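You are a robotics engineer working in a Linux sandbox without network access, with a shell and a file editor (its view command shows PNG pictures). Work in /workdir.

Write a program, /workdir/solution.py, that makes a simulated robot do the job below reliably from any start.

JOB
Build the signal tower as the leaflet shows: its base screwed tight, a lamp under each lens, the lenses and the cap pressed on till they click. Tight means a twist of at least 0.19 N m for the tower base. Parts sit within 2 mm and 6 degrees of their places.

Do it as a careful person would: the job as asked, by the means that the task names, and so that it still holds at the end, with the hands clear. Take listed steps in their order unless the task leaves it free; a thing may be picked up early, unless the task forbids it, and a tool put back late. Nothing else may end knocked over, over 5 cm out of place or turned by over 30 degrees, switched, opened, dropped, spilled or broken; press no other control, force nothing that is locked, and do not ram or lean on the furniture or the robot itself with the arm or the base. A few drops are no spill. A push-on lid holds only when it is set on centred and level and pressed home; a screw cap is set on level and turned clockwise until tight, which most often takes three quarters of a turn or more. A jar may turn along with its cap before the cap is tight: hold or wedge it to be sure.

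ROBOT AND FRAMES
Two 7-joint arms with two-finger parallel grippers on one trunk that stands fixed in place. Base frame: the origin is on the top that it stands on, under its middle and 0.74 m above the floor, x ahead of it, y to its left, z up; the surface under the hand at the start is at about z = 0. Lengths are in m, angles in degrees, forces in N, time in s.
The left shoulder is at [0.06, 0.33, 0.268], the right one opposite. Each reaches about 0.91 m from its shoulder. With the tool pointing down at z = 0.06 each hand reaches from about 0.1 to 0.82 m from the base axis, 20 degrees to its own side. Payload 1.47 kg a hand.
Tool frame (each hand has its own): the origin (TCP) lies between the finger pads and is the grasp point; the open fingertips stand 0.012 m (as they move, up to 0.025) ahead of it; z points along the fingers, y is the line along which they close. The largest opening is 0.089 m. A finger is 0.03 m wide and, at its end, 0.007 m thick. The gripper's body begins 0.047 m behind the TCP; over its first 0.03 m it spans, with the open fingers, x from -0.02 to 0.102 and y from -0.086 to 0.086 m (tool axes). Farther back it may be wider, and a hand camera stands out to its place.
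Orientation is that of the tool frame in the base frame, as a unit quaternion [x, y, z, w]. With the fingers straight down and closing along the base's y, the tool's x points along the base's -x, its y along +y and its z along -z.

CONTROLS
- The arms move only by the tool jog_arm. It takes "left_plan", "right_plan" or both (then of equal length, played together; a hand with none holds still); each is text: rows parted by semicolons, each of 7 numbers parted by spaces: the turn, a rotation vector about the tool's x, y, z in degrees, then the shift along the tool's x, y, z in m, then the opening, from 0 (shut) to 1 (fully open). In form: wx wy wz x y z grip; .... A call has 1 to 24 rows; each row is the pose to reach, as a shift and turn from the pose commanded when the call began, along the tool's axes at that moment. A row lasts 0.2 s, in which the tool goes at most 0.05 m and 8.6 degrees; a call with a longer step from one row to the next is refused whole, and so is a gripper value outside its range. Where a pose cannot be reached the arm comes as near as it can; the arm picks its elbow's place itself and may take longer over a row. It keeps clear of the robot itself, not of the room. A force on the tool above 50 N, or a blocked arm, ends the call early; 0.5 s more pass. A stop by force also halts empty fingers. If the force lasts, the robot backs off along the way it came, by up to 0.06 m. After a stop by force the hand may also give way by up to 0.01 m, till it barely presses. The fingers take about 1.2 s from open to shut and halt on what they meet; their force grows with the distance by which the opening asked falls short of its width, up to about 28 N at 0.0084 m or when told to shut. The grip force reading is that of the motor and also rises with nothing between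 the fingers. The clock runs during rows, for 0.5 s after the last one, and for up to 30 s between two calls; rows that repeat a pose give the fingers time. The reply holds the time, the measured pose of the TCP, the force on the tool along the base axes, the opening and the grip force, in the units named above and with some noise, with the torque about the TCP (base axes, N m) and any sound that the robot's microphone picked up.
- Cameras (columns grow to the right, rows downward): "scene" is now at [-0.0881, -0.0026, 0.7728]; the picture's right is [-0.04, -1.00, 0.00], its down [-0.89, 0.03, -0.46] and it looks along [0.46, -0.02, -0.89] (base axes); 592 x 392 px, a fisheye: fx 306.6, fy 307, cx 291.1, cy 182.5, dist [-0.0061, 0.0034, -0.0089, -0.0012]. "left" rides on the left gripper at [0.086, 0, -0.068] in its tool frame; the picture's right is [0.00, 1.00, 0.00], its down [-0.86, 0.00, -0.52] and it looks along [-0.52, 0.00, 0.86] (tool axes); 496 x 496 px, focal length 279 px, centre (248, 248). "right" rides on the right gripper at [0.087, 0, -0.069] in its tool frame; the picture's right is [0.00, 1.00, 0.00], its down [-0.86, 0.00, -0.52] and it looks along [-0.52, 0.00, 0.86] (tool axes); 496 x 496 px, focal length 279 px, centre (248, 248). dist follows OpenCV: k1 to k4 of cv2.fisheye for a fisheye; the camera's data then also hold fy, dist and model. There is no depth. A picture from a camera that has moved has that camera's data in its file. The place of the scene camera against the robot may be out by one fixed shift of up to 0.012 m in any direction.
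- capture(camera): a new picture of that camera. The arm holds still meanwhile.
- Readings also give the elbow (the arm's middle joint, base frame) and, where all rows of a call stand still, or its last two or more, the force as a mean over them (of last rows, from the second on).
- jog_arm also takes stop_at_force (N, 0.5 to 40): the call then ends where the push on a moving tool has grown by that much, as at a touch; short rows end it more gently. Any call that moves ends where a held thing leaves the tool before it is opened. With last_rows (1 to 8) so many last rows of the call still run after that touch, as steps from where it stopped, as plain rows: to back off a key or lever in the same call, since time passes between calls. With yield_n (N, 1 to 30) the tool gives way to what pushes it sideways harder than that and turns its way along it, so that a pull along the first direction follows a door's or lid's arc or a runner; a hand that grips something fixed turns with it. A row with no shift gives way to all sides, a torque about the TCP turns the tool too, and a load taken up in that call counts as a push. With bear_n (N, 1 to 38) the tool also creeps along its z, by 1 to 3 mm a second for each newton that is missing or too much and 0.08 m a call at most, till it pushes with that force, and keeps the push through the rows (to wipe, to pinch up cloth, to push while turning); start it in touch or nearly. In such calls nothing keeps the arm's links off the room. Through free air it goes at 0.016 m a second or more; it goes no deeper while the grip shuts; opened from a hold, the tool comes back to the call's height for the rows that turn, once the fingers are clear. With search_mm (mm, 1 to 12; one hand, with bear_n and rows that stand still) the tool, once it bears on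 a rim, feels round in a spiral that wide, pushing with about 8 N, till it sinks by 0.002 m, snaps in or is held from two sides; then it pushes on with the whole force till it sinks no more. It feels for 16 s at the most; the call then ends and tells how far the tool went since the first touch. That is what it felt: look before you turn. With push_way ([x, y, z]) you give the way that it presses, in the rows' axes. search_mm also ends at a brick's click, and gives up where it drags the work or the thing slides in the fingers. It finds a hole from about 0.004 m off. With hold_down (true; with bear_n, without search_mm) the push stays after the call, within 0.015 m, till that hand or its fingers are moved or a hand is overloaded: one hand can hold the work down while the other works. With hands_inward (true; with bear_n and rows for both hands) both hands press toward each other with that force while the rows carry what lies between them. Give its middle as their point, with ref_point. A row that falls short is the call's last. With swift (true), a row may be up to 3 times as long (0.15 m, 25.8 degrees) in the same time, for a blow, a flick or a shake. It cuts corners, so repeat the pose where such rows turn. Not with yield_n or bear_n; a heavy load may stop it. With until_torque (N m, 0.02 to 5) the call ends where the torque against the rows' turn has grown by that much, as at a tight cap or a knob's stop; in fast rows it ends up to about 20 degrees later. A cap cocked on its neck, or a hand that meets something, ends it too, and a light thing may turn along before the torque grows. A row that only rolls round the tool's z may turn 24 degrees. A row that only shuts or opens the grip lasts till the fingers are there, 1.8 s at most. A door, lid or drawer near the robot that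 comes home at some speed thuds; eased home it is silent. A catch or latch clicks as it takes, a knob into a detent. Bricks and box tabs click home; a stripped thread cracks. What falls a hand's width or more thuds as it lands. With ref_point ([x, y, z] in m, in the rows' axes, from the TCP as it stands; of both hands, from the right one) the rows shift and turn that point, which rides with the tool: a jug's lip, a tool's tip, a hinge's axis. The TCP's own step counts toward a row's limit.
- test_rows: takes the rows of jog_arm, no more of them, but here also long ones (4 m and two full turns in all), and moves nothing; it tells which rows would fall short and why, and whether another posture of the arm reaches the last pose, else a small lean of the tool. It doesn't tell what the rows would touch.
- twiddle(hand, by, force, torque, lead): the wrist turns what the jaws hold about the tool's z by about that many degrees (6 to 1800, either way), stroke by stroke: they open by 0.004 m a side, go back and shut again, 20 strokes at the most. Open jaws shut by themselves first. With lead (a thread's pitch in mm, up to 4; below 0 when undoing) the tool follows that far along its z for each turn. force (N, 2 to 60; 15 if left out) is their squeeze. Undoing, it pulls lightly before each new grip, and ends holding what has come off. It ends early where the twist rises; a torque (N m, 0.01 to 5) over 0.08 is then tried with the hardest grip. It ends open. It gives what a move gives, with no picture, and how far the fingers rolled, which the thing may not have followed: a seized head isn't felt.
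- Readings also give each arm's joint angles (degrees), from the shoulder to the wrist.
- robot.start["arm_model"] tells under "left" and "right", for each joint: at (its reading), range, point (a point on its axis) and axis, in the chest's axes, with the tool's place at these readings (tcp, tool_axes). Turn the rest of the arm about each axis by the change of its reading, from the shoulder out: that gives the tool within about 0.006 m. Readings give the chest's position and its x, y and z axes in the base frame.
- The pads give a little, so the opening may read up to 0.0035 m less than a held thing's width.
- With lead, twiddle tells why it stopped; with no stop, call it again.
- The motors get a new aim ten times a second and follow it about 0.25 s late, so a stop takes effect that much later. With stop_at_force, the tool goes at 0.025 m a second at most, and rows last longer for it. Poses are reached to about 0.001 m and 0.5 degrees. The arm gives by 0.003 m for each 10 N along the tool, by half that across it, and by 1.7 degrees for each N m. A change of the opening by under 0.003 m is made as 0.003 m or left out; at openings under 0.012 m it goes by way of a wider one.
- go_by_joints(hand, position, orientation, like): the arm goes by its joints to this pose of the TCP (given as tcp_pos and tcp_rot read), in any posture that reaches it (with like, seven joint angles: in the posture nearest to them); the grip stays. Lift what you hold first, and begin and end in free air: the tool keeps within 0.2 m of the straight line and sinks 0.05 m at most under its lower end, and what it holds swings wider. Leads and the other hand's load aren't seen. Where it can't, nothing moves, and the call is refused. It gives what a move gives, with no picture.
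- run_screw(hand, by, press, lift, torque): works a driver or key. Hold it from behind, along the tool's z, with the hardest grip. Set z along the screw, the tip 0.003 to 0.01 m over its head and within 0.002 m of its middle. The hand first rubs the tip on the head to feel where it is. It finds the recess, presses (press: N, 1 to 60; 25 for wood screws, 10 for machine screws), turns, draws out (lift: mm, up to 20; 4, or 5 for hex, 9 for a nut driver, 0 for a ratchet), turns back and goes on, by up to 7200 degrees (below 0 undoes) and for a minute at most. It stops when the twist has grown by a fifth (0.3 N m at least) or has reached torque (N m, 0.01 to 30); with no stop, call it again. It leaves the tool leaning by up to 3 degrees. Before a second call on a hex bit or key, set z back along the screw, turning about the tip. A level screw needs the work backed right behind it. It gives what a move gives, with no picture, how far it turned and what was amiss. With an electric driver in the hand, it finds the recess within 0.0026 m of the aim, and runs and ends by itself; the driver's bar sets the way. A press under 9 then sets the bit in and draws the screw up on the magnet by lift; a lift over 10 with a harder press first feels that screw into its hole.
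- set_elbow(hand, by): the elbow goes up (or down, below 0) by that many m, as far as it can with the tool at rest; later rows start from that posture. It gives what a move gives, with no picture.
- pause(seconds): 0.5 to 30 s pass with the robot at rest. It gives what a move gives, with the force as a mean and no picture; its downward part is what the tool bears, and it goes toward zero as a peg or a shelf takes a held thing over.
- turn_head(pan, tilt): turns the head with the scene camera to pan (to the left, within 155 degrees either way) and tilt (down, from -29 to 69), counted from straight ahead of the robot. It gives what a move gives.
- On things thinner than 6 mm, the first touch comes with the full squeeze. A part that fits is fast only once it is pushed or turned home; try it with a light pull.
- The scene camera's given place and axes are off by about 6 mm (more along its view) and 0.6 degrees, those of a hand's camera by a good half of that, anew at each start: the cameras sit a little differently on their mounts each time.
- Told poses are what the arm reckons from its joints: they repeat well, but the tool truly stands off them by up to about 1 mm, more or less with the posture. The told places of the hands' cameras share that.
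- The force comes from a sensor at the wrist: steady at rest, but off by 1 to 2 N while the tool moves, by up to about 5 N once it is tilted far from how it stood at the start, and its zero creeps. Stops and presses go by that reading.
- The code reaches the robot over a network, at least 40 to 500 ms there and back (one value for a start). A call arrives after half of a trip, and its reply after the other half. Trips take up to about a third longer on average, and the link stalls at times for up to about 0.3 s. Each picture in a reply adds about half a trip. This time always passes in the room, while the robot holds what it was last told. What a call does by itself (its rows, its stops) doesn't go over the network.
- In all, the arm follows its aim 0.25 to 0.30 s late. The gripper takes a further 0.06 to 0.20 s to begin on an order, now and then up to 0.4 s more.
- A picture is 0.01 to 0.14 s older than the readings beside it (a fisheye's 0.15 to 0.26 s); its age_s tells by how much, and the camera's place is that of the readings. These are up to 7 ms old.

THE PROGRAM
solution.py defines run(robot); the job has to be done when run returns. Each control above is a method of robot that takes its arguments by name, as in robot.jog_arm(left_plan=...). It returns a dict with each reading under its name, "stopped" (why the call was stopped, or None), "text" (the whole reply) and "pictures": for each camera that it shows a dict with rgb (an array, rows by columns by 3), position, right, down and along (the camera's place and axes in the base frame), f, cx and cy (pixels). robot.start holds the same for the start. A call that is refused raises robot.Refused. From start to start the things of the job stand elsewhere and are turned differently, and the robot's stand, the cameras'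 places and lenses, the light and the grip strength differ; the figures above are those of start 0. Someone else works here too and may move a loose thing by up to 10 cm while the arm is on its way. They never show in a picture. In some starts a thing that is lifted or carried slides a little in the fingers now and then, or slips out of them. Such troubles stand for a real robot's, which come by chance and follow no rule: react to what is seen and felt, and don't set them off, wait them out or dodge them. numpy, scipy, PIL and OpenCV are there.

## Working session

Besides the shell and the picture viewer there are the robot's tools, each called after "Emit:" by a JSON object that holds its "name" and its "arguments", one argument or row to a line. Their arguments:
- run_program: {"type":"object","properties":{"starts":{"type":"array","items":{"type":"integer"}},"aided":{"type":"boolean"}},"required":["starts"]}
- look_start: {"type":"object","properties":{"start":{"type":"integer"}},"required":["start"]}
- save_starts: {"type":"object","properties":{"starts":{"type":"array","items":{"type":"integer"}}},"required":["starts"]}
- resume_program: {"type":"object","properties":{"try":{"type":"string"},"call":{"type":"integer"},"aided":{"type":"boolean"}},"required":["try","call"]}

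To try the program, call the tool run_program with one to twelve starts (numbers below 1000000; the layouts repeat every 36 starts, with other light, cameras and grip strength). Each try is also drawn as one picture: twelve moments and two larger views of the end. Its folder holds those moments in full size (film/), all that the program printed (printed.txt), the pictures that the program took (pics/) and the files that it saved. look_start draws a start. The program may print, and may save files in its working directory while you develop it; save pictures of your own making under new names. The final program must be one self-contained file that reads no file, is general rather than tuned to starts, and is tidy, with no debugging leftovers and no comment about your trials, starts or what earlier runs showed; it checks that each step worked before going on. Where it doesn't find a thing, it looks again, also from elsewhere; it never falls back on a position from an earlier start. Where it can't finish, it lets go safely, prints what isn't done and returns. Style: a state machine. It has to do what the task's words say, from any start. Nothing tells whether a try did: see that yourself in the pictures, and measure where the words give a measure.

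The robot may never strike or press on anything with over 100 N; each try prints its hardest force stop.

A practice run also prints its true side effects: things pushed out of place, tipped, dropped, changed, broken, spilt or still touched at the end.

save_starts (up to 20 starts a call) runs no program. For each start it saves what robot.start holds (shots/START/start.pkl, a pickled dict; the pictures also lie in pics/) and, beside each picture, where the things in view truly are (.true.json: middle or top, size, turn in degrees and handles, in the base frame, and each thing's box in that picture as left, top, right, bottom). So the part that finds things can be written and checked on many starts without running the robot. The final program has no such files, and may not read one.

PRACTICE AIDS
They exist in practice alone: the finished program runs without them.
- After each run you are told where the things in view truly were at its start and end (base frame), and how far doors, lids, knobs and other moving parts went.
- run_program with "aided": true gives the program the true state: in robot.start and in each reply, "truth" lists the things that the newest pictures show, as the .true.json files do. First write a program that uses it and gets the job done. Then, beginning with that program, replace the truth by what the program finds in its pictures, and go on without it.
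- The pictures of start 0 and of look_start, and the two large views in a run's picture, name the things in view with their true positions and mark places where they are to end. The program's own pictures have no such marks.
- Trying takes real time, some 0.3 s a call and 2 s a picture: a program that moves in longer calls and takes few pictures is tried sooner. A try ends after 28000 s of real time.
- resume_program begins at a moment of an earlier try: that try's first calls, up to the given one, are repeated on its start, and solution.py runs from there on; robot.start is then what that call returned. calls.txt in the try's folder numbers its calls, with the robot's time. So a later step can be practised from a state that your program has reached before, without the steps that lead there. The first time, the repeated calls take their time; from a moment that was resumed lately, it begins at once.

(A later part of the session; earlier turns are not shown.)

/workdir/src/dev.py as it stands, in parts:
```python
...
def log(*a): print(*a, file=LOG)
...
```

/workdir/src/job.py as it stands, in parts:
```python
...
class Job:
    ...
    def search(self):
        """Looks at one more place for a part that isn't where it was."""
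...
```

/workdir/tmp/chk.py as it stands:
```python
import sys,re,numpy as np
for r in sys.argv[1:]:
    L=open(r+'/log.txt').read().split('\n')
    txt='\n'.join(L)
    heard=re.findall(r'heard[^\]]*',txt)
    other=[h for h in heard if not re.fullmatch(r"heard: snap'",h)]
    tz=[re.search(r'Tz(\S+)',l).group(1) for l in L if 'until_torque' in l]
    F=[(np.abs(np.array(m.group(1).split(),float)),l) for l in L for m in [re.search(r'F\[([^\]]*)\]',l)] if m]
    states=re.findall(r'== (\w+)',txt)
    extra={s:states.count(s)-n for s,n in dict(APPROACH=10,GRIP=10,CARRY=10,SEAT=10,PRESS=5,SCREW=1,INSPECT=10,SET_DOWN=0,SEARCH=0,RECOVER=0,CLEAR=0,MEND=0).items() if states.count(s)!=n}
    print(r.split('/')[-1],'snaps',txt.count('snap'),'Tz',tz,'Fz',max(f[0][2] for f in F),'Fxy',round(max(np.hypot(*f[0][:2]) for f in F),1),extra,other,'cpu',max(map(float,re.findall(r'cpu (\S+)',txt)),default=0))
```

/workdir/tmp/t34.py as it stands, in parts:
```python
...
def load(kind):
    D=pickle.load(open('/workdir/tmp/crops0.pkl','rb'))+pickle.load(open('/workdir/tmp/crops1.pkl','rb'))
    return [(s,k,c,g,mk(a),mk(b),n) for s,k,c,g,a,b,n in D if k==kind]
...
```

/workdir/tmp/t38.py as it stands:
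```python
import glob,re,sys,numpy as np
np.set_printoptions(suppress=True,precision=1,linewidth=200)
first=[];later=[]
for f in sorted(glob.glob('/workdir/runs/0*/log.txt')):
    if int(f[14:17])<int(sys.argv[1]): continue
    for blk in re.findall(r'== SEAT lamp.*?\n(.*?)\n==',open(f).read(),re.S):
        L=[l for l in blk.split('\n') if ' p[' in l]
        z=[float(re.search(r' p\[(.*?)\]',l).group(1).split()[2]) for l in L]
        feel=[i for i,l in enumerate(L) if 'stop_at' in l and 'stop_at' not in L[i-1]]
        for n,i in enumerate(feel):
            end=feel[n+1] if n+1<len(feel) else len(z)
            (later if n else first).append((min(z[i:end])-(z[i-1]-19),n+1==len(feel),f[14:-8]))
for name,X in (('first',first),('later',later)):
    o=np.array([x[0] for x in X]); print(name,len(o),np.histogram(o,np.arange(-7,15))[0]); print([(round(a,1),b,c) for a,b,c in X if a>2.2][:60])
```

Emit:
{"name": "run_program", "arguments": {
  "starts": [2016,2017,2018,2019,2020,2021,2022,2023,2024,2025,2026,2027],
  "aided": true
}}

```text
start 2016: the program ran to its end; ended at 785 s after 409 calls; force stops 0; side effects: none; picture: runs/061_start2016/film.png
truly, at the start (base frame, m): weighted tower foot middle [0.337, -0.044, 0.017], turned -162.0 degrees; plug-in lamp middle [0.237, 0.108, 0.02], turned -90.0 degrees; plug-in lamp middle [0.279, 0.094, 0.02], turned -110.0 degrees; plug-in lamp middle [0.421, 0.224, 0.02], turned 151.0 degrees; plug-in lamp middle [0.293, 0.216, 0.02], turned 57.0 degrees; tower base middle [0.233, 0.191, 0.024], turned -155.0 degrees; green lens middle [0.414, -0.286, 0.022], turned 57.0 degrees; blue lens middle [0.25, -0.229, 0.026], turned 90.0 degrees; orange lens middle [0.321, -0.251, 0.026], turned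 10.0 degrees; red lens middle [0.25, -0.311, 0.026], turned 90.0 degrees; tower cap middle [0.344, 0.105, 0.016], turned -103.0 degrees; signal tower leaflet middle [0.564, -0.045, 0.133], turned -90.0 degrees; box of terminals middle [0.748, -0.219, 0.215], turned -90.0 degrees; lamp tray middle [0.321, 0.15, 0.007], turned -90.0 degrees; lens tray middle [0.291, -0.27, 0.006], turned -90.0 degrees; box of crimp lugs middle [0.738, -0.065, 0.2], turned -91.0 degrees
truly, at the end (base frame, m): weighted tower foot middle [0.336, -0.043, 0.017], turned -162.0 degrees; plug-in lamp middle [0.337, -0.044, 0.18], turned -90.0 degrees; tower base middle [0.336, -0.043, 0.04], turned 141.0 degrees; green lens middle [0.336, -0.043, 0.076], turned 130.0 degrees; blue lens middle [0.336, -0.043, 0.114], turned 165.0 degrees; orange lens middle [0.336, -0.043, 0.152], turned 19.0 degrees; red lens middle [0.336, -0.043, 0.191], turned 100.0 degrees; tower cap middle [0.336, -0.043, 0.217], turned -122.0 degrees; orange work t-shirt middle [0.273, 0.469, 0.04], its own corners (two of the hem, then the upper outer ends) [[0.151, 0.472, 0.002], [0.282, 0.481, 0.002], [0.175, 0.356, 0.009], [0.187, 0.533, 0.001]], the middle of its top edge [0.388, 0.443, 0.005], 14% lying open; lens tray middle [0.291, -0.27, 0.006], turned -90.0 degrees; lamp tray middle [0.321, 0.15, 0.007], turned -90.0 degrees
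The tower is built: the base took 0.33 N m, and the lenses and the cap clicked.
calls 409 time 784.4

start 2017: the program ran to its end; ended at 908 s after 427 calls; force stops 0; side effects: none; picture: runs/061_start2017/film.png
truly, at the start (base frame, m): weighted tower foot middle [0.222, -0.068, 0.017], turned 62.0 degrees; plug-in lamp middle [0.208, 0.115, 0.02], turned -90.0 degrees; plug-in lamp middle [0.349, 0.108, 0.02], turned -90.0 degrees; plug-in lamp middle [0.405, 0.108, 0.02], turned -90.0 degrees; tower base middle [0.242, 0.175, 0.024], turned 7.0 degrees; green lens middle [0.332, -0.311, 0.026], turned 90.0 degrees; blue lens middle [0.25, -0.229, 0.026], turned 90.0 degrees; orange lens middle [0.431, -0.339, 0.022], turned -156.0 degrees; red lens middle [0.25, -0.311, 0.026], turned 90.0 degrees; tower cap middle [0.423, 0.265, 0.01], turned -104.0 degrees; signal tower leaflet middle [0.561, -0.06, 0.133], turned -90.0 degrees; box of wood screws middle [0.733, 0.076, 0.17], turned -91.0 degrees; box of terminals middle [0.748, 0.215, 0.165], turned -89.0 degrees; box of crimp lugs middle [0.738, -0.065, 0.2], turned -91.0 degrees; lamp tray middle [0.321, 0.15, 0.007], turned -90.0 degrees; lens tray middle [0.291, -0.27, 0.006], turned -90.0 degrees
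truly, at the end (base frame, m): weighted tower foot middle [0.222, -0.068, 0.017], turned 62.0 degrees; tower base middle [0.222, -0.068, 0.04], turned 13.0 degrees; green lens middle [0.222, -0.068, 0.076], turned 131.0 degrees; blue lens middle [0.222, -0.068, 0.114], turned 89.0 degrees; orange lens middle [0.222, -0.068, 0.152], turned -104.0 degrees; red lens middle [0.222, -0.068, 0.191], turned 111.0 degrees; tower cap middle [0.222, -0.068, 0.217], turned -103.0 degrees; orange work t-shirt middle [0.273, 0.469, 0.04], its own corners (two of the hem, then the upper outer ends) [[0.151, 0.472, 0.002], [0.282, 0.481, 0.002], [0.175, 0.356, 0.009], [0.187, 0.533, 0.001]], the middle of its top edge [0.388, 0.443, 0.005], 14% lying open; lens tray middle [0.291, -0.27, 0.006], turned -90.0 degrees; lamp tray middle [0.321, 0.15, 0.007], turned -90.0 degrees
The tower is built: the base took 0.35 N m, and the lenses and the cap clicked.
calls 427 time 907.5

start 2018: the program ran to its end; ended at 972 s after 443 calls; force stops 0; side effects: none; picture: runs/061_start2018/film.png
truly, at the start (base frame, m): weighted tower foot middle [0.316, 0.037, 0.017], turned 64.0 degrees; plug-in lamp middle [0.321, 0.384, 0.009], turned -10.0 degrees; plug-in lamp middle [0.254, 0.198, 0.02], turned -149.0 degrees; plug-in lamp middle [0.371, 0.362, 0.016], turned 43.0 degrees; plug-in lamp middle [0.405, 0.208, 0.02], turned -90.0 degrees; tower base middle [0.254, 0.265, 0.024], turned -101.0 degrees; green lens middle [0.344, -0.201, 0.026], turned 107.0 degrees; blue lens middle [0.428, -0.234, 0.022], turned 136.0 degrees; orange lens middle [0.256, -0.217, 0.026], turned -4.0 degrees; red lens middle [0.248, -0.123, 0.026], turned 111.0 degrees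; tower cap middle [0.387, 0.294, 0.014], turned -159.0 degrees; signal tower leaflet middle [0.56, 0.074, 0.133], turned -90.0 degrees; lens tray middle [0.291, -0.17, 0.006], turned -90.0 degrees; box of wood screws middle [0.733, 0.176, 0.17], turned -91.0 degrees; lamp tray middle [0.321, 0.25, 0.007], turned -90.0 degrees; box of terminals middle [0.748, 0.315, 0.165], turned -89.0 degrees
truly, at the end (base frame, m): weighted tower foot middle [0.316, 0.038, 0.017], turned 64.0 degrees; tower base middle [0.316, 0.038, 0.04], turned -94.0 degrees; green lens middle [0.316, 0.038, 0.076], turned 117.0 degrees; blue lens middle [0.316, 0.038, 0.114], turned 168.0 degrees; orange lens middle [0.316, 0.038, 0.152], turned -7.0 degrees; red lens middle [0.316, 0.038, 0.191], turned 111.0 degrees; tower cap middle [0.316, 0.038, 0.217], turned -140.0 degrees; orange work t-shirt middle [0.272, 0.569, 0.04], its own corners (two of the hem, then the upper outer ends) [[0.151, 0.572, 0.002], [0.282, 0.581, 0.002], [0.175, 0.456, 0.009], [0.187, 0.633, 0.001]], the middle of its top edge [0.388, 0.543, 0.005], 14% lying open; lamp tray middle [0.32, 0.25, 0.007], turned -90.0 degrees; lens tray middle [0.291, -0.17, 0.006], turned -90.0 degrees
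The tower is built: the base took 0.33 N m, and the lenses and the cap clicked.
calls 443 time 971.4

start 2019: the program ran to its end; ended at 972 s after 433 calls; force stops 0; side effects: none; picture: runs/061_start2019/film.png
truly, at the start (base frame, m): weighted tower foot middle [0.25, -0.013, 0.017], turned -98.0 degrees; plug-in lamp middle [0.383, 0.198, 0.02], turned -52.0 degrees; plug-in lamp middle [0.385, 0.243, 0.02], turned -101.0 degrees; plug-in lamp middle [0.26, 0.18, 0.02], turned 47.0 degrees; plug-in lamp middle [0.377, 0.297, 0.016], turned 133.0 degrees; tower base middle [0.266, 0.236, 0.024], turned 90.0 degrees; green lens middle [0.43, -0.251, 0.022], turned 86.0 degrees; blue lens middle [0.25, -0.179, 0.026], turned 90.0 degrees; orange lens middle [0.343, -0.265, 0.026], turned 163.0 degrees; red lens middle [0.25, -0.261, 0.026], turned 90.0 degrees; tower cap middle [0.306, 0.311, 0.01], turned 174.0 degrees; signal tower leaflet middle [0.569, -0.073, 0.133], turned -90.0 degrees; box of terminals middle [0.748, 0.265, 0.165], turned -89.0 degrees; lens tray middle [0.291, -0.22, 0.006], turned -90.0 degrees; lamp tray middle [0.321, 0.2, 0.007], turned -90.0 degrees; box of terminals middle [0.748, -0.169, 0.215], turned -90.0 degrees
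truly, at the end (base frame, m): weighted tower foot middle [0.25, -0.013, 0.017], turned -98.0 degrees; tower base middle [0.25, -0.013, 0.04], turned 107.0 degrees; green lens middle [0.25, -0.013, 0.076], turned 85.0 degrees; blue lens middle [0.25, -0.013, 0.114], turned 91.0 degrees; orange lens middle [0.25, -0.013, 0.152], turned -167.0 degrees; red lens middle [0.25, -0.013, 0.191], turned 101.0 degrees; tower cap middle [0.25, -0.013, 0.217], turned -177.0 degrees; orange work t-shirt middle [0.273, 0.519, 0.04], its own corners (two of the hem, then the upper outer ends) [[0.151, 0.522, 0.002], [0.282, 0.531, 0.002], [0.175, 0.406, 0.009], [0.187, 0.583, 0.001]], the middle of its top edge [0.388, 0.493, 0.005], 14% lying open; lens tray middle [0.291, -0.22, 0.006], turned -90.0 degrees; lamp tray middle [0.321, 0.2, 0.007], turned -90.0 degrees
The tower is built: the base took 0.33 N m, and the lenses and the cap clicked.
calls 433 time 971.7

start 2020: the program ran to its end; ended at 908 s after 443 calls; force stops 0; side effects: none; picture: runs/061_start2020/film.png
truly, at the start (base frame, m): weighted tower foot middle [0.217, 0.001, 0.017], turned 51.0 degrees; plug-in lamp middle [0.369, 0.177, 0.02], turned 76.0 degrees; plug-in lamp middle [0.353, 0.313, 0.016], turned 146.0 degrees; plug-in lamp middle [0.413, 0.335, 0.009], turned -1.0 degrees; tower base middle [0.166, 0.235, 0.02], turned 0.0 degrees; green lens middle [0.332, -0.261, 0.026], turned 90.0 degrees; blue lens middle [0.25, -0.179, 0.026], turned 90.0 degrees; orange lens middle [0.332, -0.179, 0.026], turned 90.0 degrees; red lens middle [0.25, -0.261, 0.026], turned 90.0 degrees; tower cap middle [0.408, 0.235, 0.014], turned 175.0 degrees; lamp tray middle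 [0.321, 0.2, 0.007], turned -90.0 degrees; signal tower leaflet middle [0.558, 0.02, 0.133], turned -90.0 degrees; lens tray middle [0.291, -0.22, 0.006], turned -90.0 degrees; box of wood screws middle [0.733, 0.126, 0.17], turned -91.0 degrees; box of terminals middle [0.748, 0.265, 0.165], turned -89.0 degrees; box of crimp lugs middle [0.738, -0.015, 0.2], turned -91.0 degrees
truly, at the end (base frame, m): weighted tower foot middle [0.216, 0.001, 0.017], turned 51.0 degrees; tower base middle [0.216, 0.001, 0.04], turned -28.0 degrees; green lens middle [0.216, 0.001, 0.076], turned 170.0 degrees; blue lens middle [0.216, 0.001, 0.114], turned 91.0 degrees; orange lens middle [0.216, 0.001, 0.152], turned 111.0 degrees; red lens middle [0.216, 0.001, 0.191], turned 112.0 degrees; tower cap middle [0.216, 0.001, 0.217], turned 131.0 degrees; orange work t-shirt middle [0.273, 0.519, 0.04], its own corners (two of the hem, then the upper outer ends) [[0.151, 0.522, 0.002], [0.282, 0.531, 0.002], [0.175, 0.406, 0.009], [0.187, 0.583, 0.001]], the middle of its top edge [0.388, 0.493, 0.005], 14% lying open; lens tray middle [0.291, -0.22, 0.006], turned -90.0 degrees; lamp tray middle [0.321, 0.2, 0.007], turned -90.0 degrees
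The tower is built: the base took 0.34 N m, and the lenses and the cap clicked.
calls 443 time 908.2

start 2021: the program ran to its end; ended at 842 s after 418 calls; force stops 0; side effects: none; picture: runs/061_start2021/film.png
truly, at the start (base frame, m): weighted tower foot middle [0.343, -0.016, 0.017], turned 141.0 degrees; plug-in lamp middle [0.209, 0.161, 0.02], turned 123.0 degrees; plug-in lamp middle [0.364, 0.227, 0.02], turned -35.0 degrees; plug-in lamp middle [0.426, 0.261, 0.02], turned 178.0 degrees; plug-in lamp middle [0.405, 0.158, 0.02], turned -90.0 degrees; tower base middle [0.238, 0.249, 0.024], turned -65.0 degrees; green lens middle [0.332, -0.261, 0.026], turned 90.0 degrees; blue lens middle [0.243, -0.196, 0.026], turned 0.0 degrees; orange lens middle [0.483, -0.274, 0.022], turned 103.0 degrees; red lens middle [0.235, -0.267, 0.026], turned -26.0 degrees; tower cap middle [0.405, 0.311, 0.01], turned 96.0 degrees; signal tower leaflet middle [0.57, 0.011, 0.133], turned -90.0 degrees; lens tray middle [0.291, -0.22, 0.006], turned -90.0 degrees; lamp tray middle [0.321, 0.2, 0.007], turned -90.0 degrees; box of terminals middle [0.748, -0.169, 0.215], turned -90.0 degrees; box of terminals middle [0.748, -0.167, 0.165], turned -91.0 degrees
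truly, at the end (base frame, m): weighted tower foot middle [0.343, -0.016, 0.017], turned 141.0 degrees; tower base middle [0.343, -0.016, 0.04], turned -69.0 degrees; green lens middle [0.343, -0.016, 0.076], turned 110.0 degrees; blue lens middle [0.343, -0.016, 0.114], turned -20.0 degrees; orange lens middle [0.343, -0.016, 0.152], turned -146.0 degrees; red lens middle [0.343, -0.016, 0.191], turned 6.0 degrees; tower cap middle [0.343, -0.016, 0.217], turned 117.0 degrees; orange work t-shirt middle [0.273, 0.519, 0.04], its own corners (two of the hem, then the upper outer ends) [[0.151, 0.522, 0.002], [0.282, 0.531, 0.002], [0.175, 0.406, 0.009], [0.187, 0.583, 0.001]], the middle of its top edge [0.388, 0.493, 0.005], 14% lying open; lens tray middle [0.291, -0.22, 0.006], turned -90.0 degrees; lamp tray middle [0.319, 0.201, 0.007], turned -90.0 degrees
The tower is built: the base took 0.35 N m, and the lenses and the cap clicked.
calls 418 time 841.8

start 2022: the program ran to its end; ended at 794 s after 415 calls; force stops 0; side effects: none; picture: runs/061_start2022/film.png
truly, at the start (base frame, m): weighted tower foot middle [0.215, 0.008, 0.017], turned 79.0 degrees; plug-in lamp middle [0.232, 0.204, 0.02], turned 89.0 degrees; plug-in lamp middle [0.319, 0.17, 0.02], turned 115.0 degrees; plug-in lamp middle [0.36, 0.309, 0.016], turned -82.0 degrees; plug-in lamp middle [0.343, 0.232, 0.02], turned -123.0 degrees; tower base middle [0.268, 0.257, 0.024], turned -109.0 degrees; green lens middle [0.415, -0.221, 0.022], turned -160.0 degrees; blue lens middle [0.25, -0.179, 0.026], turned 90.0 degrees; orange lens middle [0.332, -0.179, 0.026], turned 90.0 degrees; red lens middle [0.291, -0.254, 0.026], turned -29.0 degrees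; tower cap middle [0.399, 0.251, 0.014], turned 91.0 degrees; lamp tray middle [0.321, 0.2, 0.007], turned -90.0 degrees; signal tower leaflet middle [0.564, 0.002, 0.133], turned -91.0 degrees; lens tray middle [0.291, -0.22, 0.006], turned -90.0 degrees; box of wood screws middle [0.733, 0.126, 0.17], turned -91.0 degrees; box of terminals middle [0.748, 0.265, 0.165], turned -89.0 degrees
truly, at the end (base frame, m): weighted tower foot middle [0.215, 0.008, 0.017], turned 79.0 degrees; tower base middle [0.215, 0.008, 0.04], turned -179.0 degrees; green lens middle [0.215, 0.008, 0.076], turned -69.0 degrees; blue lens middle [0.215, 0.008, 0.114], turned 168.0 degrees; orange lens middle [0.215, 0.008, 0.152], turned 112.0 degrees; red lens middle [0.215, 0.008, 0.191], turned -29.0 degrees; tower cap middle [0.215, 0.008, 0.217], turned 102.0 degrees; orange work t-shirt middle [0.273, 0.519, 0.04], its own corners (two of the hem, then the upper outer ends) [[0.151, 0.522, 0.002], [0.282, 0.531, 0.002], [0.175, 0.406, 0.009], [0.188, 0.583, 0.001]], the middle of its top edge [0.388, 0.493, 0.005], 14% lying open; lens tray middle [0.291, -0.22, 0.006], turned -90.0 degrees; lamp tray middle [0.321, 0.2, 0.007], turned -90.0 degrees
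The tower is built: the base took 0.34 N m, and the lenses and the cap clicked.
calls 415 time 793.5

start 2023: the program ran to its end; ended at 909 s after 407 calls; force stops 0; side effects: none; picture: runs/061_start2023/film.png
truly, at the start (base frame, m): weighted tower foot middle [0.216, 0.0, 0.017], turned 166.0 degrees; plug-in lamp middle [0.254, 0.188, 0.02], turned -93.0 degrees; plug-in lamp middle [0.308, 0.177, 0.02], turned -37.0 degrees; plug-in lamp middle [0.407, 0.292, 0.016], turned 98.0 degrees; plug-in lamp middle [0.415, 0.233, 0.02], turned -111.0 degrees; tower base middle [0.143, 0.232, 0.02], turned -92.0 degrees; green lens middle [0.431, -0.286, 0.022], turned -83.0 degrees; blue lens middle [0.25, -0.179, 0.026], turned 90.0 degrees; orange lens middle [0.332, -0.179, 0.026], turned 90.0 degrees; red lens middle [0.25, -0.261, 0.026], turned 90.0 degrees; tower cap middle [0.403, 0.162, 0.016], turned -4.0 degrees; lamp tray middle [0.321, 0.2, 0.007], turned -90.0 degrees; signal tower leaflet middle [0.561, -0.01, 0.133], turned -90.0 degrees; box of wood screws middle [0.733, 0.126, 0.17], turned -91.0 degrees; box of terminals middle [0.748, 0.265, 0.165], turned -89.0 degrees; lens tray middle [0.291, -0.22, 0.006], turned -90.0 degrees
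truly, at the end (base frame, m): weighted tower foot middle [0.216, 0.0, 0.017], turned 166.0 degrees; tower base middle [0.216, 0.0, 0.04], turned -110.0 degrees; green lens middle [0.216, 0.0, 0.076], turned -24.0 degrees; blue lens middle [0.216, 0.0, 0.114], turned 90.0 degrees; orange lens middle [0.216, 0.0, 0.152], turned 101.0 degrees; red lens middle [0.216, 0.0, 0.191], turned 140.0 degrees; tower cap middle [0.216, 0.0, 0.217], turned -2.0 degrees; orange work t-shirt middle [0.273, 0.519, 0.04], its own corners (two of the hem, then the upper outer ends) [[0.151, 0.522, 0.002], [0.282, 0.531, 0.002], [0.175, 0.406, 0.009], [0.187, 0.583, 0.001]], the middle of its top edge [0.388, 0.493, 0.005], 14% lying open; lens tray middle [0.291, -0.22, 0.006], turned -90.0 degrees; lamp tray middle [0.321, 0.199, 0.007], turned -90.0 degrees
The tower is built: the base took 0.35 N m, and the lenses and the cap clicked.
calls 407 time 908.5

start 2024: the program ran to its end; ended at 938 s after 430 calls; force stops 0; side effects: none; picture: runs/061_start2024/film.png
truly, at the start (base frame, m): weighted tower foot middle [0.192, 0.092, 0.017], turned 124.0 degrees; plug-in lamp middle [0.327, 0.303, 0.02], turned 143.0 degrees; plug-in lamp middle [0.247, 0.274, 0.02], turned -30.0 degrees; plug-in lamp middle [0.303, 0.349, 0.02], turned 96.0 degrees; plug-in lamp middle [0.329, 0.413, 0.016], turned 42.0 degrees; tower base middle [0.227, 0.417, 0.02], turned 110.0 degrees; green lens middle [0.332, -0.161, 0.026], turned 90.0 degrees; blue lens middle [0.415, -0.175, 0.022], turned -99.0 degrees; orange lens middle [0.332, -0.079, 0.026], turned 90.0 degrees; red lens middle [0.256, -0.127, 0.026], turned -103.0 degrees; tower cap middle [0.384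, 0.342, 0.014], turned 86.0 degrees; signal tower leaflet middle [0.569, 0.079, 0.133], turned -91.0 degrees; orange work t-shirt middle [0.272, 0.619, 0.04], its own corners (two of the hem, then the upper outer ends) [[0.151, 0.622, 0.002], [0.282, 0.631, 0.002], [0.175, 0.506, 0.009], [0.187, 0.683, 0.001]], the middle of its top edge [0.388, 0.593, 0.005], 14% lying open; box of crimp lugs middle [0.738, 0.085, 0.2], turned -91.0 degrees; box of wood screws middle [0.733, 0.644, 0.23], turned -91.0 degrees; lens tray middle [0.291, -0.12, 0.006], turned -90.0 degrees
truly, at the end (base frame, m): weighted tower foot middle [0.193, 0.092, 0.017], turned 124.0 degrees; tower base middle [0.193, 0.092, 0.04], turned 29.0 degrees; green lens middle [0.193, 0.092, 0.076], turned -150.0 degrees; blue lens middle [0.193, 0.092, 0.114], turned -8.0 degrees; orange lens middle [0.193, 0.092, 0.152], turned 117.0 degrees; red lens middle [0.193, 0.092, 0.191], turned -86.0 degrees; tower cap middle [0.193, 0.092, 0.217], turned -32.0 degrees; lamp tray middle [0.321, 0.3, 0.007], turned -90.0 degrees; orange work t-shirt middle [0.272, 0.619, 0.04], its own corners (two of the hem, then the upper outer ends) [[0.151, 0.622, 0.002], [0.282, 0.631, 0.002], [0.175, 0.506, 0.009], [0.187, 0.683, 0.001]], the middle of its top edge [0.388, 0.593, 0.005], 14% lying open; lens tray middle [0.291, -0.12, 0.006], turned -90.0 degrees
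The tower is built: the base took 0.34 N m, and the lenses and the cap clicked.
calls 430 time 938.3

start 2025: the program ran to its end; ended at 822 s after 428 calls; force stops 0; side effects: none; picture: runs/061_start2025/film.png
truly, at the start (base frame, m): weighted tower foot middle [0.326, -0.009, 0.017], turned 72.0 degrees; plug-in lamp middle [0.317, 0.314, 0.016], turned 110.0 degrees; plug-in lamp middle [0.231, 0.187, 0.02], turned 35.0 degrees; plug-in lamp middle [0.368, 0.175, 0.02], turned 8.0 degrees; plug-in lamp middle [0.286, 0.21, 0.02], turned 80.0 degrees; tower base middle [0.142, 0.226, 0.02], turned -112.0 degrees; green lens middle [0.326, -0.235, 0.026], turned 3.0 degrees; blue lens middle [0.25, -0.179, 0.026], turned 90.0 degrees; orange lens middle [0.408, -0.186, 0.022], turned -37.0 degrees; red lens middle [0.25, -0.261, 0.026], turned 90.0 degrees; tower cap middle [0.378, 0.234, 0.014], turned 144.0 degrees; signal tower leaflet middle [0.561, -0.01, 0.133], turned -90.0 degrees; lamp tray middle [0.321, 0.2, 0.007], turned -90.0 degrees; lens tray middle [0.291, -0.22, 0.006], turned -90.0 degrees; box of crimp lugs middle [0.738, -0.015, 0.2], turned -91.0 degrees; box of terminals middle [0.748, -0.169, 0.215], turned -90.0 degrees
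truly, at the end (base frame, m): weighted tower foot middle [0.326, -0.009, 0.017], turned 72.0 degrees; tower base middle [0.326, -0.009, 0.04], turned -107.0 degrees; green lens middle [0.326, -0.009, 0.076], turned 33.0 degrees; blue lens middle [0.326, -0.009, 0.114], turned 81.0 degrees; orange lens middle [0.326, -0.009, 0.152], turned -40.0 degrees; red lens middle [0.326, -0.009, 0.191], turned 90.0 degrees; tower cap middle [0.326, -0.009, 0.217], turned 165.0 degrees; orange work t-shirt middle [0.273, 0.519, 0.04], its own corners (two of the hem, then the upper outer ends) [[0.151, 0.522, 0.002], [0.282, 0.531, 0.002], [0.175, 0.406, 0.009], [0.188, 0.583, 0.001]], the middle of its top edge [0.388, 0.493, 0.005], 14% lying open; lens tray middle [0.291, -0.22, 0.006], turned -90.0 degrees; lamp tray middle [0.321, 0.2, 0.007], turned -90.0 degrees
The tower is built: the base took 0.35 N m, and the lenses and the cap clicked.
calls 428 time 822.2

start 2026: the program ran to its end; ended at 842 s after 417 calls; force stops 0; side effects: none; picture: runs/061_start2026/film.png
truly, at the start (base frame, m): weighted tower foot middle [0.183, 0.043, 0.017], turned 15.0 degrees; plug-in lamp middle [0.187, 0.208, 0.02], turned -90.0 degrees; plug-in lamp middle [0.281, 0.214, 0.02], turned 41.0 degrees; plug-in lamp middle [0.323, 0.238, 0.02], turned -178.0 degrees; tower base middle [0.177, 0.286, 0.024], turned -123.0 degrees; green lens middle [0.19, -0.221, 0.026], turned 163.0 degrees; blue lens middle [0.2, -0.129, 0.026], turned 90.0 degrees; orange lens middle [0.366, -0.167, 0.022], turned 66.0 degrees; red lens middle [0.29, -0.125, 0.026], turned 167.0 degrees; tower cap middle [0.259, 0.304, 0.014], turned 155.0 degrees; signal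 tower leaflet middle [0.511, 0.04, 0.133], turned -90.0 degrees; box of terminals middle [0.698, 0.315, 0.165], turned -89.0 degrees; box of crimp lugs middle [0.688, 0.467, 0.16], turned -91.0 degrees; box of wood screws middle [0.683, 0.176, 0.17], turned -91.0 degrees; lamp tray middle [0.271, 0.25, 0.007], turned -90.0 degrees; box of terminals middle [0.698, -0.119, 0.215], turned -90.0 degrees
truly, at the end (base frame, m): weighted tower foot middle [0.183, 0.043, 0.017], turned 15.0 degrees; tower base middle [0.183, 0.043, 0.04], turned -147.0 degrees; green lens middle [0.183, 0.043, 0.076], turned 163.0 degrees; blue lens middle [0.183, 0.043, 0.114], turned 129.0 degrees; orange lens middle [0.183, 0.043, 0.152], turned -175.0 degrees; red lens middle [0.183, 0.043, 0.191], turned -152.0 degrees; tower cap middle [0.183, 0.043, 0.217], turned 154.0 degrees; orange work t-shirt middle [0.223, 0.569, 0.04], its own corners (two of the hem, then the upper outer ends) [[0.101, 0.572, 0.002], [0.232, 0.581, 0.002], [0.125, 0.456, 0.009], [0.138, 0.633, 0.001]], the middle of its top edge [0.338, 0.543, 0.005], 14% lying open; lamp tray middle [0.271, 0.25, 0.007], turned -90.0 degrees; box of wall plugs middle [0.693, -0.433, 0.26], turned -90.0 degrees; lens tray middle [0.241, -0.17, 0.006], turned -90.0 degrees; box of wall plugs middle [0.693, -0.436, 0.18], turned -91.0 degrees; box of crimp lugs middle [0.688, 0.467, 0.16], turned -91.0 degrees; box of terminals middle [0.698, 0.315, 0.165], turned -89.0 degrees; box of wood screws middle [0.683, 0.594, 0.23], turned -91.0 degrees
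The tower is built: the base took 0.32 N m, and the lenses and the cap clicked.
calls 417 time 841.7

start 2027: the program ran to its end; ended at 839 s after 407 calls; force stops 0; side effects: none; picture: runs/061_start2027/film.png
truly, at the start (base frame, m): weighted tower foot middle [0.219, 0.004, 0.017], turned -13.0 degrees; plug-in lamp middle [0.237, 0.158, 0.02], turned -90.0 degrees; plug-in lamp middle [0.342, 0.219, 0.02], turned 75.0 degrees; plug-in lamp middle [0.328, 0.182, 0.02], turned 103.0 degrees; plug-in lamp middle [0.421, 0.226, 0.02], turned -41.0 degrees; tower base middle [0.248, 0.218, 0.024], turned -12.0 degrees; green lens middle [0.333, -0.283, 0.026], turned 91.0 degrees; blue lens middle [0.235, -0.216, 0.026], turned -22.0 degrees; orange lens middle [0.332, -0.201, 0.026], turned 91.0 degrees; red lens middle [0.414, -0.218, 0.022], turned 152.0 degrees; tower cap middle [0.35, 0.31, 0.01], turned -44.0 degrees; signal tower leaflet middle [0.565, -0.022, 0.133], turned -91.0 degrees; lamp tray middle [0.321, 0.2, 0.007], turned -90.0 degrees; box of crimp lugs middle [0.738, -0.015, 0.2], turned -91.0 degrees; box of terminals middle [0.748, -0.169, 0.215], turned -90.0 degrees; box of terminals middle [0.748, 0.265, 0.165], turned -89.0 degrees
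truly, at the end (base frame, m): weighted tower foot middle [0.219, 0.004, 0.017], turned -13.0 degrees; tower base middle [0.219, 0.004, 0.04], turned -7.0 degrees; green lens middle [0.219, 0.004, 0.076], turned 91.0 degrees; blue lens middle [0.219, 0.004, 0.114], turned -13.0 degrees; orange lens middle [0.219, 0.004, 0.152], turned 103.0 degrees; red lens middle [0.219, 0.004, 0.191], turned 152.0 degrees; tower cap middle [0.219, 0.004, 0.217], turned -43.0 degrees; orange work t-shirt middle [0.273, 0.519, 0.04], its own corners (two of the hem, then the upper outer ends) [[0.151, 0.522, 0.002], [0.282, 0.531, 0.002], [0.175, 0.406, 0.009], [0.187, 0.583, 0.001]], the middle of its top edge [0.388, 0.493, 0.005], 14% lying open; lens tray middle [0.291, -0.242, 0.006], turned -89.0 degrees; lamp tray middle [0.321, 0.2, 0.007], turned -90.0 degrees
The tower is built: the base took 0.35 N m, and the lenses and the cap clicked.
calls 407 time 838.6
```

```bash
cd /workdir && export OMP_NUM_THREADS=1 && python3 tmp/chk.py runs/061_* | cut -c1-220; python3 tmp/t38.py 61; for r in runs/061_*; do grep -h -A9 "== SEAT lamp" $r/log.txt >/dev/null; done; grep -h "HELD" runs/061_*/log.txt | sed 's/.*true-believed \[\(.*\)\] tilt.*/\1/' | python3 -c "
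import sys,numpy as np
X=np.array([l.split() for l in sys.stdin],float); print(len(X),X.mean(0).round(2),X.std(0).round(2),X.min(0),X.max(0))"
```

```text
061_start2016 snaps 5 Tz ['-0.11'] Fz 24.4 Fxy 3.5 {} [] cpu 6.8
061_start2017 snaps 5 Tz ['-0.22'] Fz 25.3 Fxy 2.9 {} [] cpu 8.2
061_start2018 snaps 5 Tz ['-0.19'] Fz 22.7 Fxy 3.0 {'APPROACH': 2, 'GRIP': 2, 'SET_DOWN': 2} [] cpu 8.7
061_start2019 snaps 5 Tz ['-0.24'] Fz 21.9 Fxy 4.1 {'APPROACH': 2} [] cpu 8.2
061_start2020 snaps 5 Tz ['-0.22'] Fz 24.9 Fxy 5.3 {'APPROACH': 2, 'GRIP': 2, 'SET_DOWN': 2} [] cpu 7.4
061_start2021 snaps 5 Tz ['-0.29'] Fz 23.3 Fxy 4.2 {} [] cpu 7.7
061_start2022 snaps 5 Tz ['-0.25'] Fz 23.7 Fxy 2.5 {} [] cpu 6.9
061_start2023 snaps 5 Tz ['-0.27'] Fz 23.9 Fxy 4.1 {} [] cpu 7.3
061_start2024 snaps 5 Tz ['-0.22'] Fz 25.0 Fxy 5.4 {} [] cpu 6.7
061_start2025 snaps 5 Tz ['-0.27'] Fz 22.2 Fxy 2.7 {'APPROACH': 1, 'GRIP': 1, 'SET_DOWN': 1} [] cpu 7.4
061_start2026 snaps 5 Tz ['-0.27'] Fz 22.8 Fxy 3.0 {} [] cpu 7.5
061_start2027 snaps 5 Tz ['-0.22'] Fz 24.8 Fxy 3.1 {} [] cpu 7.7
first 48 [ 0  0  0  0  0  1 34 12  1  0  0  0  0  0  0  0  0  0  0  0  0]
[]
later 0 [0 0 0 0 0 0 0 0 0 0 0 0 0 0 0 0 0 0 0 0 0]
[]
196 [-0.03 -0.01 -0.32] [0.83 0.46 1.3 ] [-1.8 -1.5 -6.6] [ 1.8  1.  12.3]
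```

```bash
cd /workdir && export OMP_NUM_THREADS=1 && python3 - <<'EOF'
import glob,re
for f in sorted(glob.glob('runs/061_*/log.txt')):
    st=''
    for l in open(f):
        if l.startswith('=='): st=l.strip()
        m=re.search(r'true-believed \[(.*?)\] tilt (\d+)',l)
        if m and abs(float(m.group(1).split()[2]))>2.4: print(f[9:-8],st,l[:6],m.group(1),m.group(2))
EOF
grep -n "   part\|== APPR" runs/061_start2019/log.txt | cut -c1-330 | head -30; python3 - <<'EOF'
import pickle,glob
last=None
for f in sorted(glob.glob('/workdir/runs/061_start2027/v*.pkl')):
    d=pickle.load(open(f,'rb'))
    for t in d['truth'] or []:
        if t['name']=='lens tray' and t['centre']!=last: last=t['centre']; print(f[-9:],d['state'],d['side'],last)
EOF
```

```text
start2016 == CARRY blue #191  #193   0.8  0.2 -3.9 0
start2018 == CARRY orange #268  #270   0.3 -1.4 12.3 0
start2022 == CARRY blue #193  #195  1.2 0.2 3.4 0
start2023 == CARRY cap #371  #373  0.  0.6 3.8 0
start2024 == CARRY orange #273  #275  -0.1  0.6 -6.6 0
start2024 == SEAT orange #275  #278   0.1  0.4 -5.8 0
25:   parts [('base', [273, 232, 24], 'U', 0.97), ('cap', [312, 305, 10], 'U', 0.93), ('lamp', [267, 177, 20], 'U', 0.98), ('lamp', [391, 239, 20], 'U', 0.98), ('lamp', [389, 195, 20], 'U', 0.98), ('lamp', [382, 292, 16], 'U', 0.95), ('orange', [347, -263, 26], 'U', 0.96), ('red', [255, -260, 26], 'U', 0.96), ('blue', [254, -179
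50:== APPROACH base #41
55:   part base [267.3 236.5  23.4] [0. 0. 1.] cost 5 lean 0 down None -> GRIP
103:== APPROACH lamp #82
108:   part lamp [261.6 180.6  20.1] [0. 0. 1.] cost 4 lean 0 down None -> GRIP
143:== APPROACH green #113
150:   parts [('lamp', [391, 239, 20], 'U', 0.98), ('lamp', [389, 195, 20], 'U', 0.98), ('orange', [347, -263, 26], 'U', 0.96), ('red', [255, -260, 26], 'U', 0.96), ('blue', [254, -179, 26], 'U', 0.95), ('cap', [306, 311, 10], 'U', 0.95), ('lamp', [378, 298, 16], 'U', 0.95), ('lens', [429, -251, 22], 'U', 0.95)]
151:   part lens [ 428.6 -250.7   22. ] [0. 0. 1.] cost 12 lean 0 down None -> CHOOSE
153:== APPROACH green #119
156:   parts [('lamp', [391, 239, 20], 'U', 0.98), ('lamp', [389, 195, 20], 'U', 0.98), ('red', [255, -260, 26], 'U', 0.96), ('blue', [254, -179, 26], 'U', 0.95), ('cap', [306, 311, 10], 'U', 0.95), ('lamp', [378, 298, 16], 'U', 0.95), ('orange', [343, -264, 26], 'U', 0.94), ('green', [432, -196, 22], 'U', 0.91)]
157:   part lens [ 428.6 -250.7   22. ] [0. 0. 1.] cost 13 lean 0 down None -> CHOOSE
159:== APPROACH green #121
164:   part green [ 432.2 -194.4   21.8] [0. 0. 1.] cost 7 lean 0 down None -> GRIP
208:== APPROACH lamp #159
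215:   part lamp [378.3 297.2  16.2] [0. 0. 1.] cost 6 lean 0 down None -> GRIP
249:== APPROACH blue #191
256:   part blue [ 249.5 -178.2   25.8] [0. 0. 1.] cost 4 lean 0 down None -> GRIP
301:== APPROACH lamp #233
308:   part lamp [384.3 198.9  19.8] [0. 0. 1.] cost 6 lean 0 down None -> GRIP
343:== APPROACH orange #266
350:   part orange [ 342.7 -264.6   25.6] [0. 0. 1.] cost 3 lean 0 down None -> GRIP
395:== APPROACH lamp #308
402:   part lamp [386.  243.9  20.3] [0. 0. 1.] cost 3 lean 0 down None -> GRIP
433:== APPROACH red #337
440:   part red [ 249.4 -260.7   25.6] [0. 0. 1.] cost 8 lean 10 down None -> GRIP
492:== APPROACH cap #386
499:   part cap [307.2 311.5   9.9] [0. 0. 1.] cost 16 lean 0 down None -> GRIP
v0006.pkl SURVEY left [0.291, -0.242, 0.006]
```

```bash
cd /workdir && sed -n '/== APPROACH orange/,/== PRESS/p' runs/061_start2024/log.txt | cut -c1-190; sed -n '/== GRIP blue/,/== PRESS/p' runs/061_start2016/log.txt | cut -c1-150;  sed -n '/== CARRY orange/,/== PRESS/p' runs/061_start2018/log.txt | cut -c1-150
```

```text
== APPROACH orange #263
 #264 t622 jog l r16  p[299.4 399.9 340.8] y-0 l0 F[0.2 0.2 0.1] Tz0.00 g74.5 e46 [44, -59, -32, 133, -27, 101, 21] 
 #265 t624 go_ l r1  p[299.8 399.7 339.5] y-0 l-0 F[0.  0.2 0.2] Tz0.01 g74.5 e49 [22, -51, -22, 135, -18, 94, 6] 
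 #266 t628 jog r r16  p[ 276.5 -127.7  110.6] y40 l0 F[-0.4  0.3 -0.2] Tz0.01 g65.5 e56 [49, -23, -6, 161, -4, 43, 6] 
 #267 look right
 #268 t632 jog r r7  p[332.6 -80.6  79.3] y40 l0 F[-0.5  0.5 -0.2] Tz0.00 g65.5 e56 [49, -3, -7, 149, 0, 35, 3] 
 #269 look right
   part orange [332.9 -79.5  26. ] [0. 0. 1.] cost 3 lean 0 down None -> GRIP
== GRIP orange #269
 #270 t635 jog r r3  p[332.6 -79.5  79.1] y40 l0 F[-0.2  0.4 -0.1] Tz-0.01 g65.5 e56  
 #271 t639 jog r r13 {'stop_at_force': 5} p[333.1 -79.5  40.9] y40 l0 F[-0.3  0.3 -0.1] Tz0.01 g65.5 e56 [49, 4, -6, 150, 1, 27, 1] 
 #272 t641 jog r r1  p[333.1 -79.3  41.3] y40 l0 F[-0.2  0.2  0.3] Tz0.01 g49.2 e56  
 #273 t642 jog r r3  p[332.8 -79.6  61.3] y40 l0 F[-0.2  0.2 -0.5] Tz0.00 g49.2 e56  
== CARRY orange #273
 #274 t646 jog r r13  p[165.6  21.5 219.7] y70 l-0 F[-0.2  0.1 -0.2] Tz0.00 g49.6 e56 [67, -19, 6, 138, 2, 62, 2] 
 #275 look right foot[192, 92, 17]y124 lamp[193, 92, 142] HELD true-believed [-0.1  0.6 -6.6] tilt 0
   axis [193.4  90.8   0. ]
== SEAT orange #275
 #276 t649 jog r r5  p[193.6  90.9 220. ] y70 l-0 F[-0.3  0.1 -0.5] Tz0.00 g49.6 e56  
 #277 t651 jog r r4  p[193.7  91.3 182.5] y70 l-0 F[-0.3  0.2 -0.3] Tz0.00 g49.6 e56  
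 #278 look right HELD true-believed [ 0.1  0.4 -5.8] tilt 0
 #279 t656 jog r r15 {'stop_at_force': 3.0} p[193.8  91.3 171.1] y70 l-0 F[-0.2  0.1 -0.5] Tz0.00 g49.6 e56 [65, -1, 7, 128, 0, 53, 2] 
 #280 t657 jog r r3  p[193.7  91.2 170.8] y70 l-0 F[-0.2  0.3 -0.4] Tz0.00 g49.6 e56  
 #281 t659 jog r r1  p[193.7  91.2 170.8] y70 l-0 F[-0.2  0.1 -0.1] Tz0.01 g65.9 e56  
 #282 t660 jog r r4  p[194.   91.2 210. ] y70 l-0 F[-0.1  0.2 -0.2] Tz0.00 g65.9 e56  
== PRESS orange #282
== GRIP blue #187
 #188 t420 jog r r3  p[ 250.1 -227.8   79.5] y-50 l-0 F[-0.3 -0.2 -0.2] Tz-0.01 g66.0 e52  
 #189 t424 jog r r13 {'stop_at_force': 5} p[ 250.2 -227.6   40.2] y-50 l-0 F[-0.1 -0.4  0. ] Tz-0.01 g66.0 e55 [16, -29, 20, 179, 19, 30, 67] 
 #190 t426 jog r r1  p[ 250.4 -227.5   40.5] y-50 l-0 F[-0.3 -0.4  0.3] Tz-0.01 g49.2 e55  
 #191 t427 jog r r3  p[ 250.1 -227.9   60.3] y-50 l-0 F[-0.1 -0.4 -0.7] Tz-0.01 g49.2 e53  
== CARRY blue #191
 #192 t431 jog r r14  p[273.1 -81.3 182.1] y30 l0 F[-0.2 -0.5 -0.5] Tz-0.01 g49.6 e56 [36, -25, 12, 149, 6, 57, 14] 
 #193 look right foot[336, -43, 17]y-162 lamp[337, -44, 104] HELD true-believed [ 0.8  0.2 -3.9] tilt 0
   axis [337.4 -43.1   0. ]
== SEAT blue #193
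 #194 t433 jog r r5  p[337.7 -42.7 182.3] y30 l0 F[-0.4 -0.4 -0.7] Tz-0.01 g49.6 e56  
 #195 t434 jog r r4  p[337.4 -42.8 141.6] y30 l0 F[-0.3 -0.5 -0.7] Tz-0.01 g49.6 e56  
 #196 look right HELD true-believed [ 0.8 -0.3 -0.9] tilt 0
 #197 t439 jog r r15 {'stop_at_force': 3.0} p[337.3 -43.1 130.6] y30 l0 F[-0.4 -0.6  0. ] Tz-0.01 g49.6 e56 [33, -5, 13, 140, 2, 45, 14] ["stopped in 
 #198 t440 jog r r3  p[337.3 -43.1 130.6] y30 l0 F[-0.4 -0.5 -0.1] Tz-0.01 g49.6 e56  
 #199 t441 jog r r1  p[337.3 -43.1 130.6] y30 l0 F[-0.1 -0.4 -0.3] Tz-0.01 g66.0 e56  
 #200 t443 jog r r4  p[337.4 -43.3 172.5] y30 l0 F[-0.4 -0.3 -0.3] Tz-0.01 g66.0 e56  
== PRESS blue #200
== CARRY orange #268
 #269 t627 jog r r13  p[290.2 -32.7 219.5] y70 l-0 F[ 0.4 -0.4 -0.4] Tz-0.01 g49.3 e56 [75, -19, -21, 136, -7, 62, -11] 
 #270 look right foot[316, 38, 17]y64 lamp[316, 37, 142] HELD true-believed [ 0.3 -1.4 12.3] tilt 0
   axis [318.1  36.1   0. ]
== SEAT orange #270
 #271 t630 jog r r5  p[318.3  36.8 219.3] y70 l-0 F[ 0.5 -0.1 -0.5] Tz-0.02 g49.3 e56  
 #272 t631 jog r r3  p[317.9  36.3 194.9] y70 l-0 F[ 0.6  0.1 -0.3] Tz-0.01 g49.3 e56  
 #273 look right HELD true-believed [-0.5 -0.8 -0.1] tilt 0
 #274 t636 jog r r15 {'stop_at_force': 3.0} p[318.   36.9 183.8] y70 l-0 F[ 0.   0.6 -0.2] Tz-0.02 g49.3 e56 [75, -1, -20, 126, 0, 55, -15] 
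 #275 t637 jog r r3  p[318.1  36.8 183.7] y70 l-0 F[-0.4  1.  -0.4] Tz-0.02 g49.3 e56  
 #276 t639 jog r r1  p[318.1  36.8 183.7] y70 l-0 F[0.8 0.2 0.1] Tz-0.02 g65.9 e56  
 #277 t640 jog r r3  p[318.3  37.4 210. ] y70 l-0 F[ 0.5 -0.4 -0.2] Tz-0.02 g65.9 e56  
== PRESS orange #277
```

```bash
cd /workdir && export OMP_NUM_THREADS=1 && cat > tmp/t40.py <<'EOF'
import glob,re,collections,numpy as np,sys
X=collections.defaultdict(list)
for f in sorted(glob.glob('runs/0*/log.txt')):
    if int(f[5:8])<int(sys.argv[1]): continue
    st=''
    for l in open(f):
        if l.startswith('=='): st=l.split()
        m=re.search(r'true-believed \[(.*?)\] tilt (\d+)',l)
        if m: X[st[1],st[2] if st[2] in('lamp','cap','base') else 'lens'].append((*map(float,m.group(1).split()),int(m.group(2)),f[5:-8]+l.split()[0]))
for k,v in sorted(X.items()):
    print(k,len(v),'z:',sorted(x[2] for x in v if abs(x[2])>2.6),'x:',[(x[0],x[4]) for x in v if abs(x[0])>3][:6],'tilt',[(x[3],x[4]) for x in v if x[3]>3][:6])
EOF
python3 tmp/t40.py 34 | cut -c1-600
```

```text
('CARRY', 'base') 94 z: [] x: [] tilt [(8, '035_start48#56'), (4, '038_start1#69')]
('CARRY', 'cap') 87 z: [3.5, 3.8, 3.9, 3.9, 3.9, 4.0, 4.9] x: [(3.9, '035_start47#373'), (3.6, '035_start47#375'), (4.2, '035_start47#377')] tilt [(5, '035_start47#370'), (28, '035_start47#373'), (11, '035_start47#375'), (11, '035_start47#377')]
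('CARRY', 'lamp') 367 z: [2.7] x: [(3.9, '041_start1#245')] tilt [(6, '041_start1#245'), (180, '041_start7#419'), (180, '041_start7#522')]
('CARRY', 'lens') 358 z: [-6.6, -6.3, -5.1, -4.0, -3.9, 3.1, 3.2, 3.4, 3.8, 4.9, 5.2, 5.8, 12.3, 14.7] x: [(5.3, '038_start7#252'), (-5.7, '041_start6#139')] tilt [(7, '038_start7#140'), (13, '038_start7#252'), (16, '041_start6#139')]
('SEAT', 'base') 92 z: [] x: [] tilt [(4, '045_start16#51')]
('SEAT', 'cap') 84 z: [] x: [] tilt []
('SEAT', 'lens') 366 z: [-13.4, -12.0, -6.8, -5.8, -4.9, 2.8] x: [(4.8, '038_start7#255'), (-5.0, '041_start6#142')] tilt [(7, '038_start7#143'), (14, '038_start7#255'), (16, '041_start6#142')]
```

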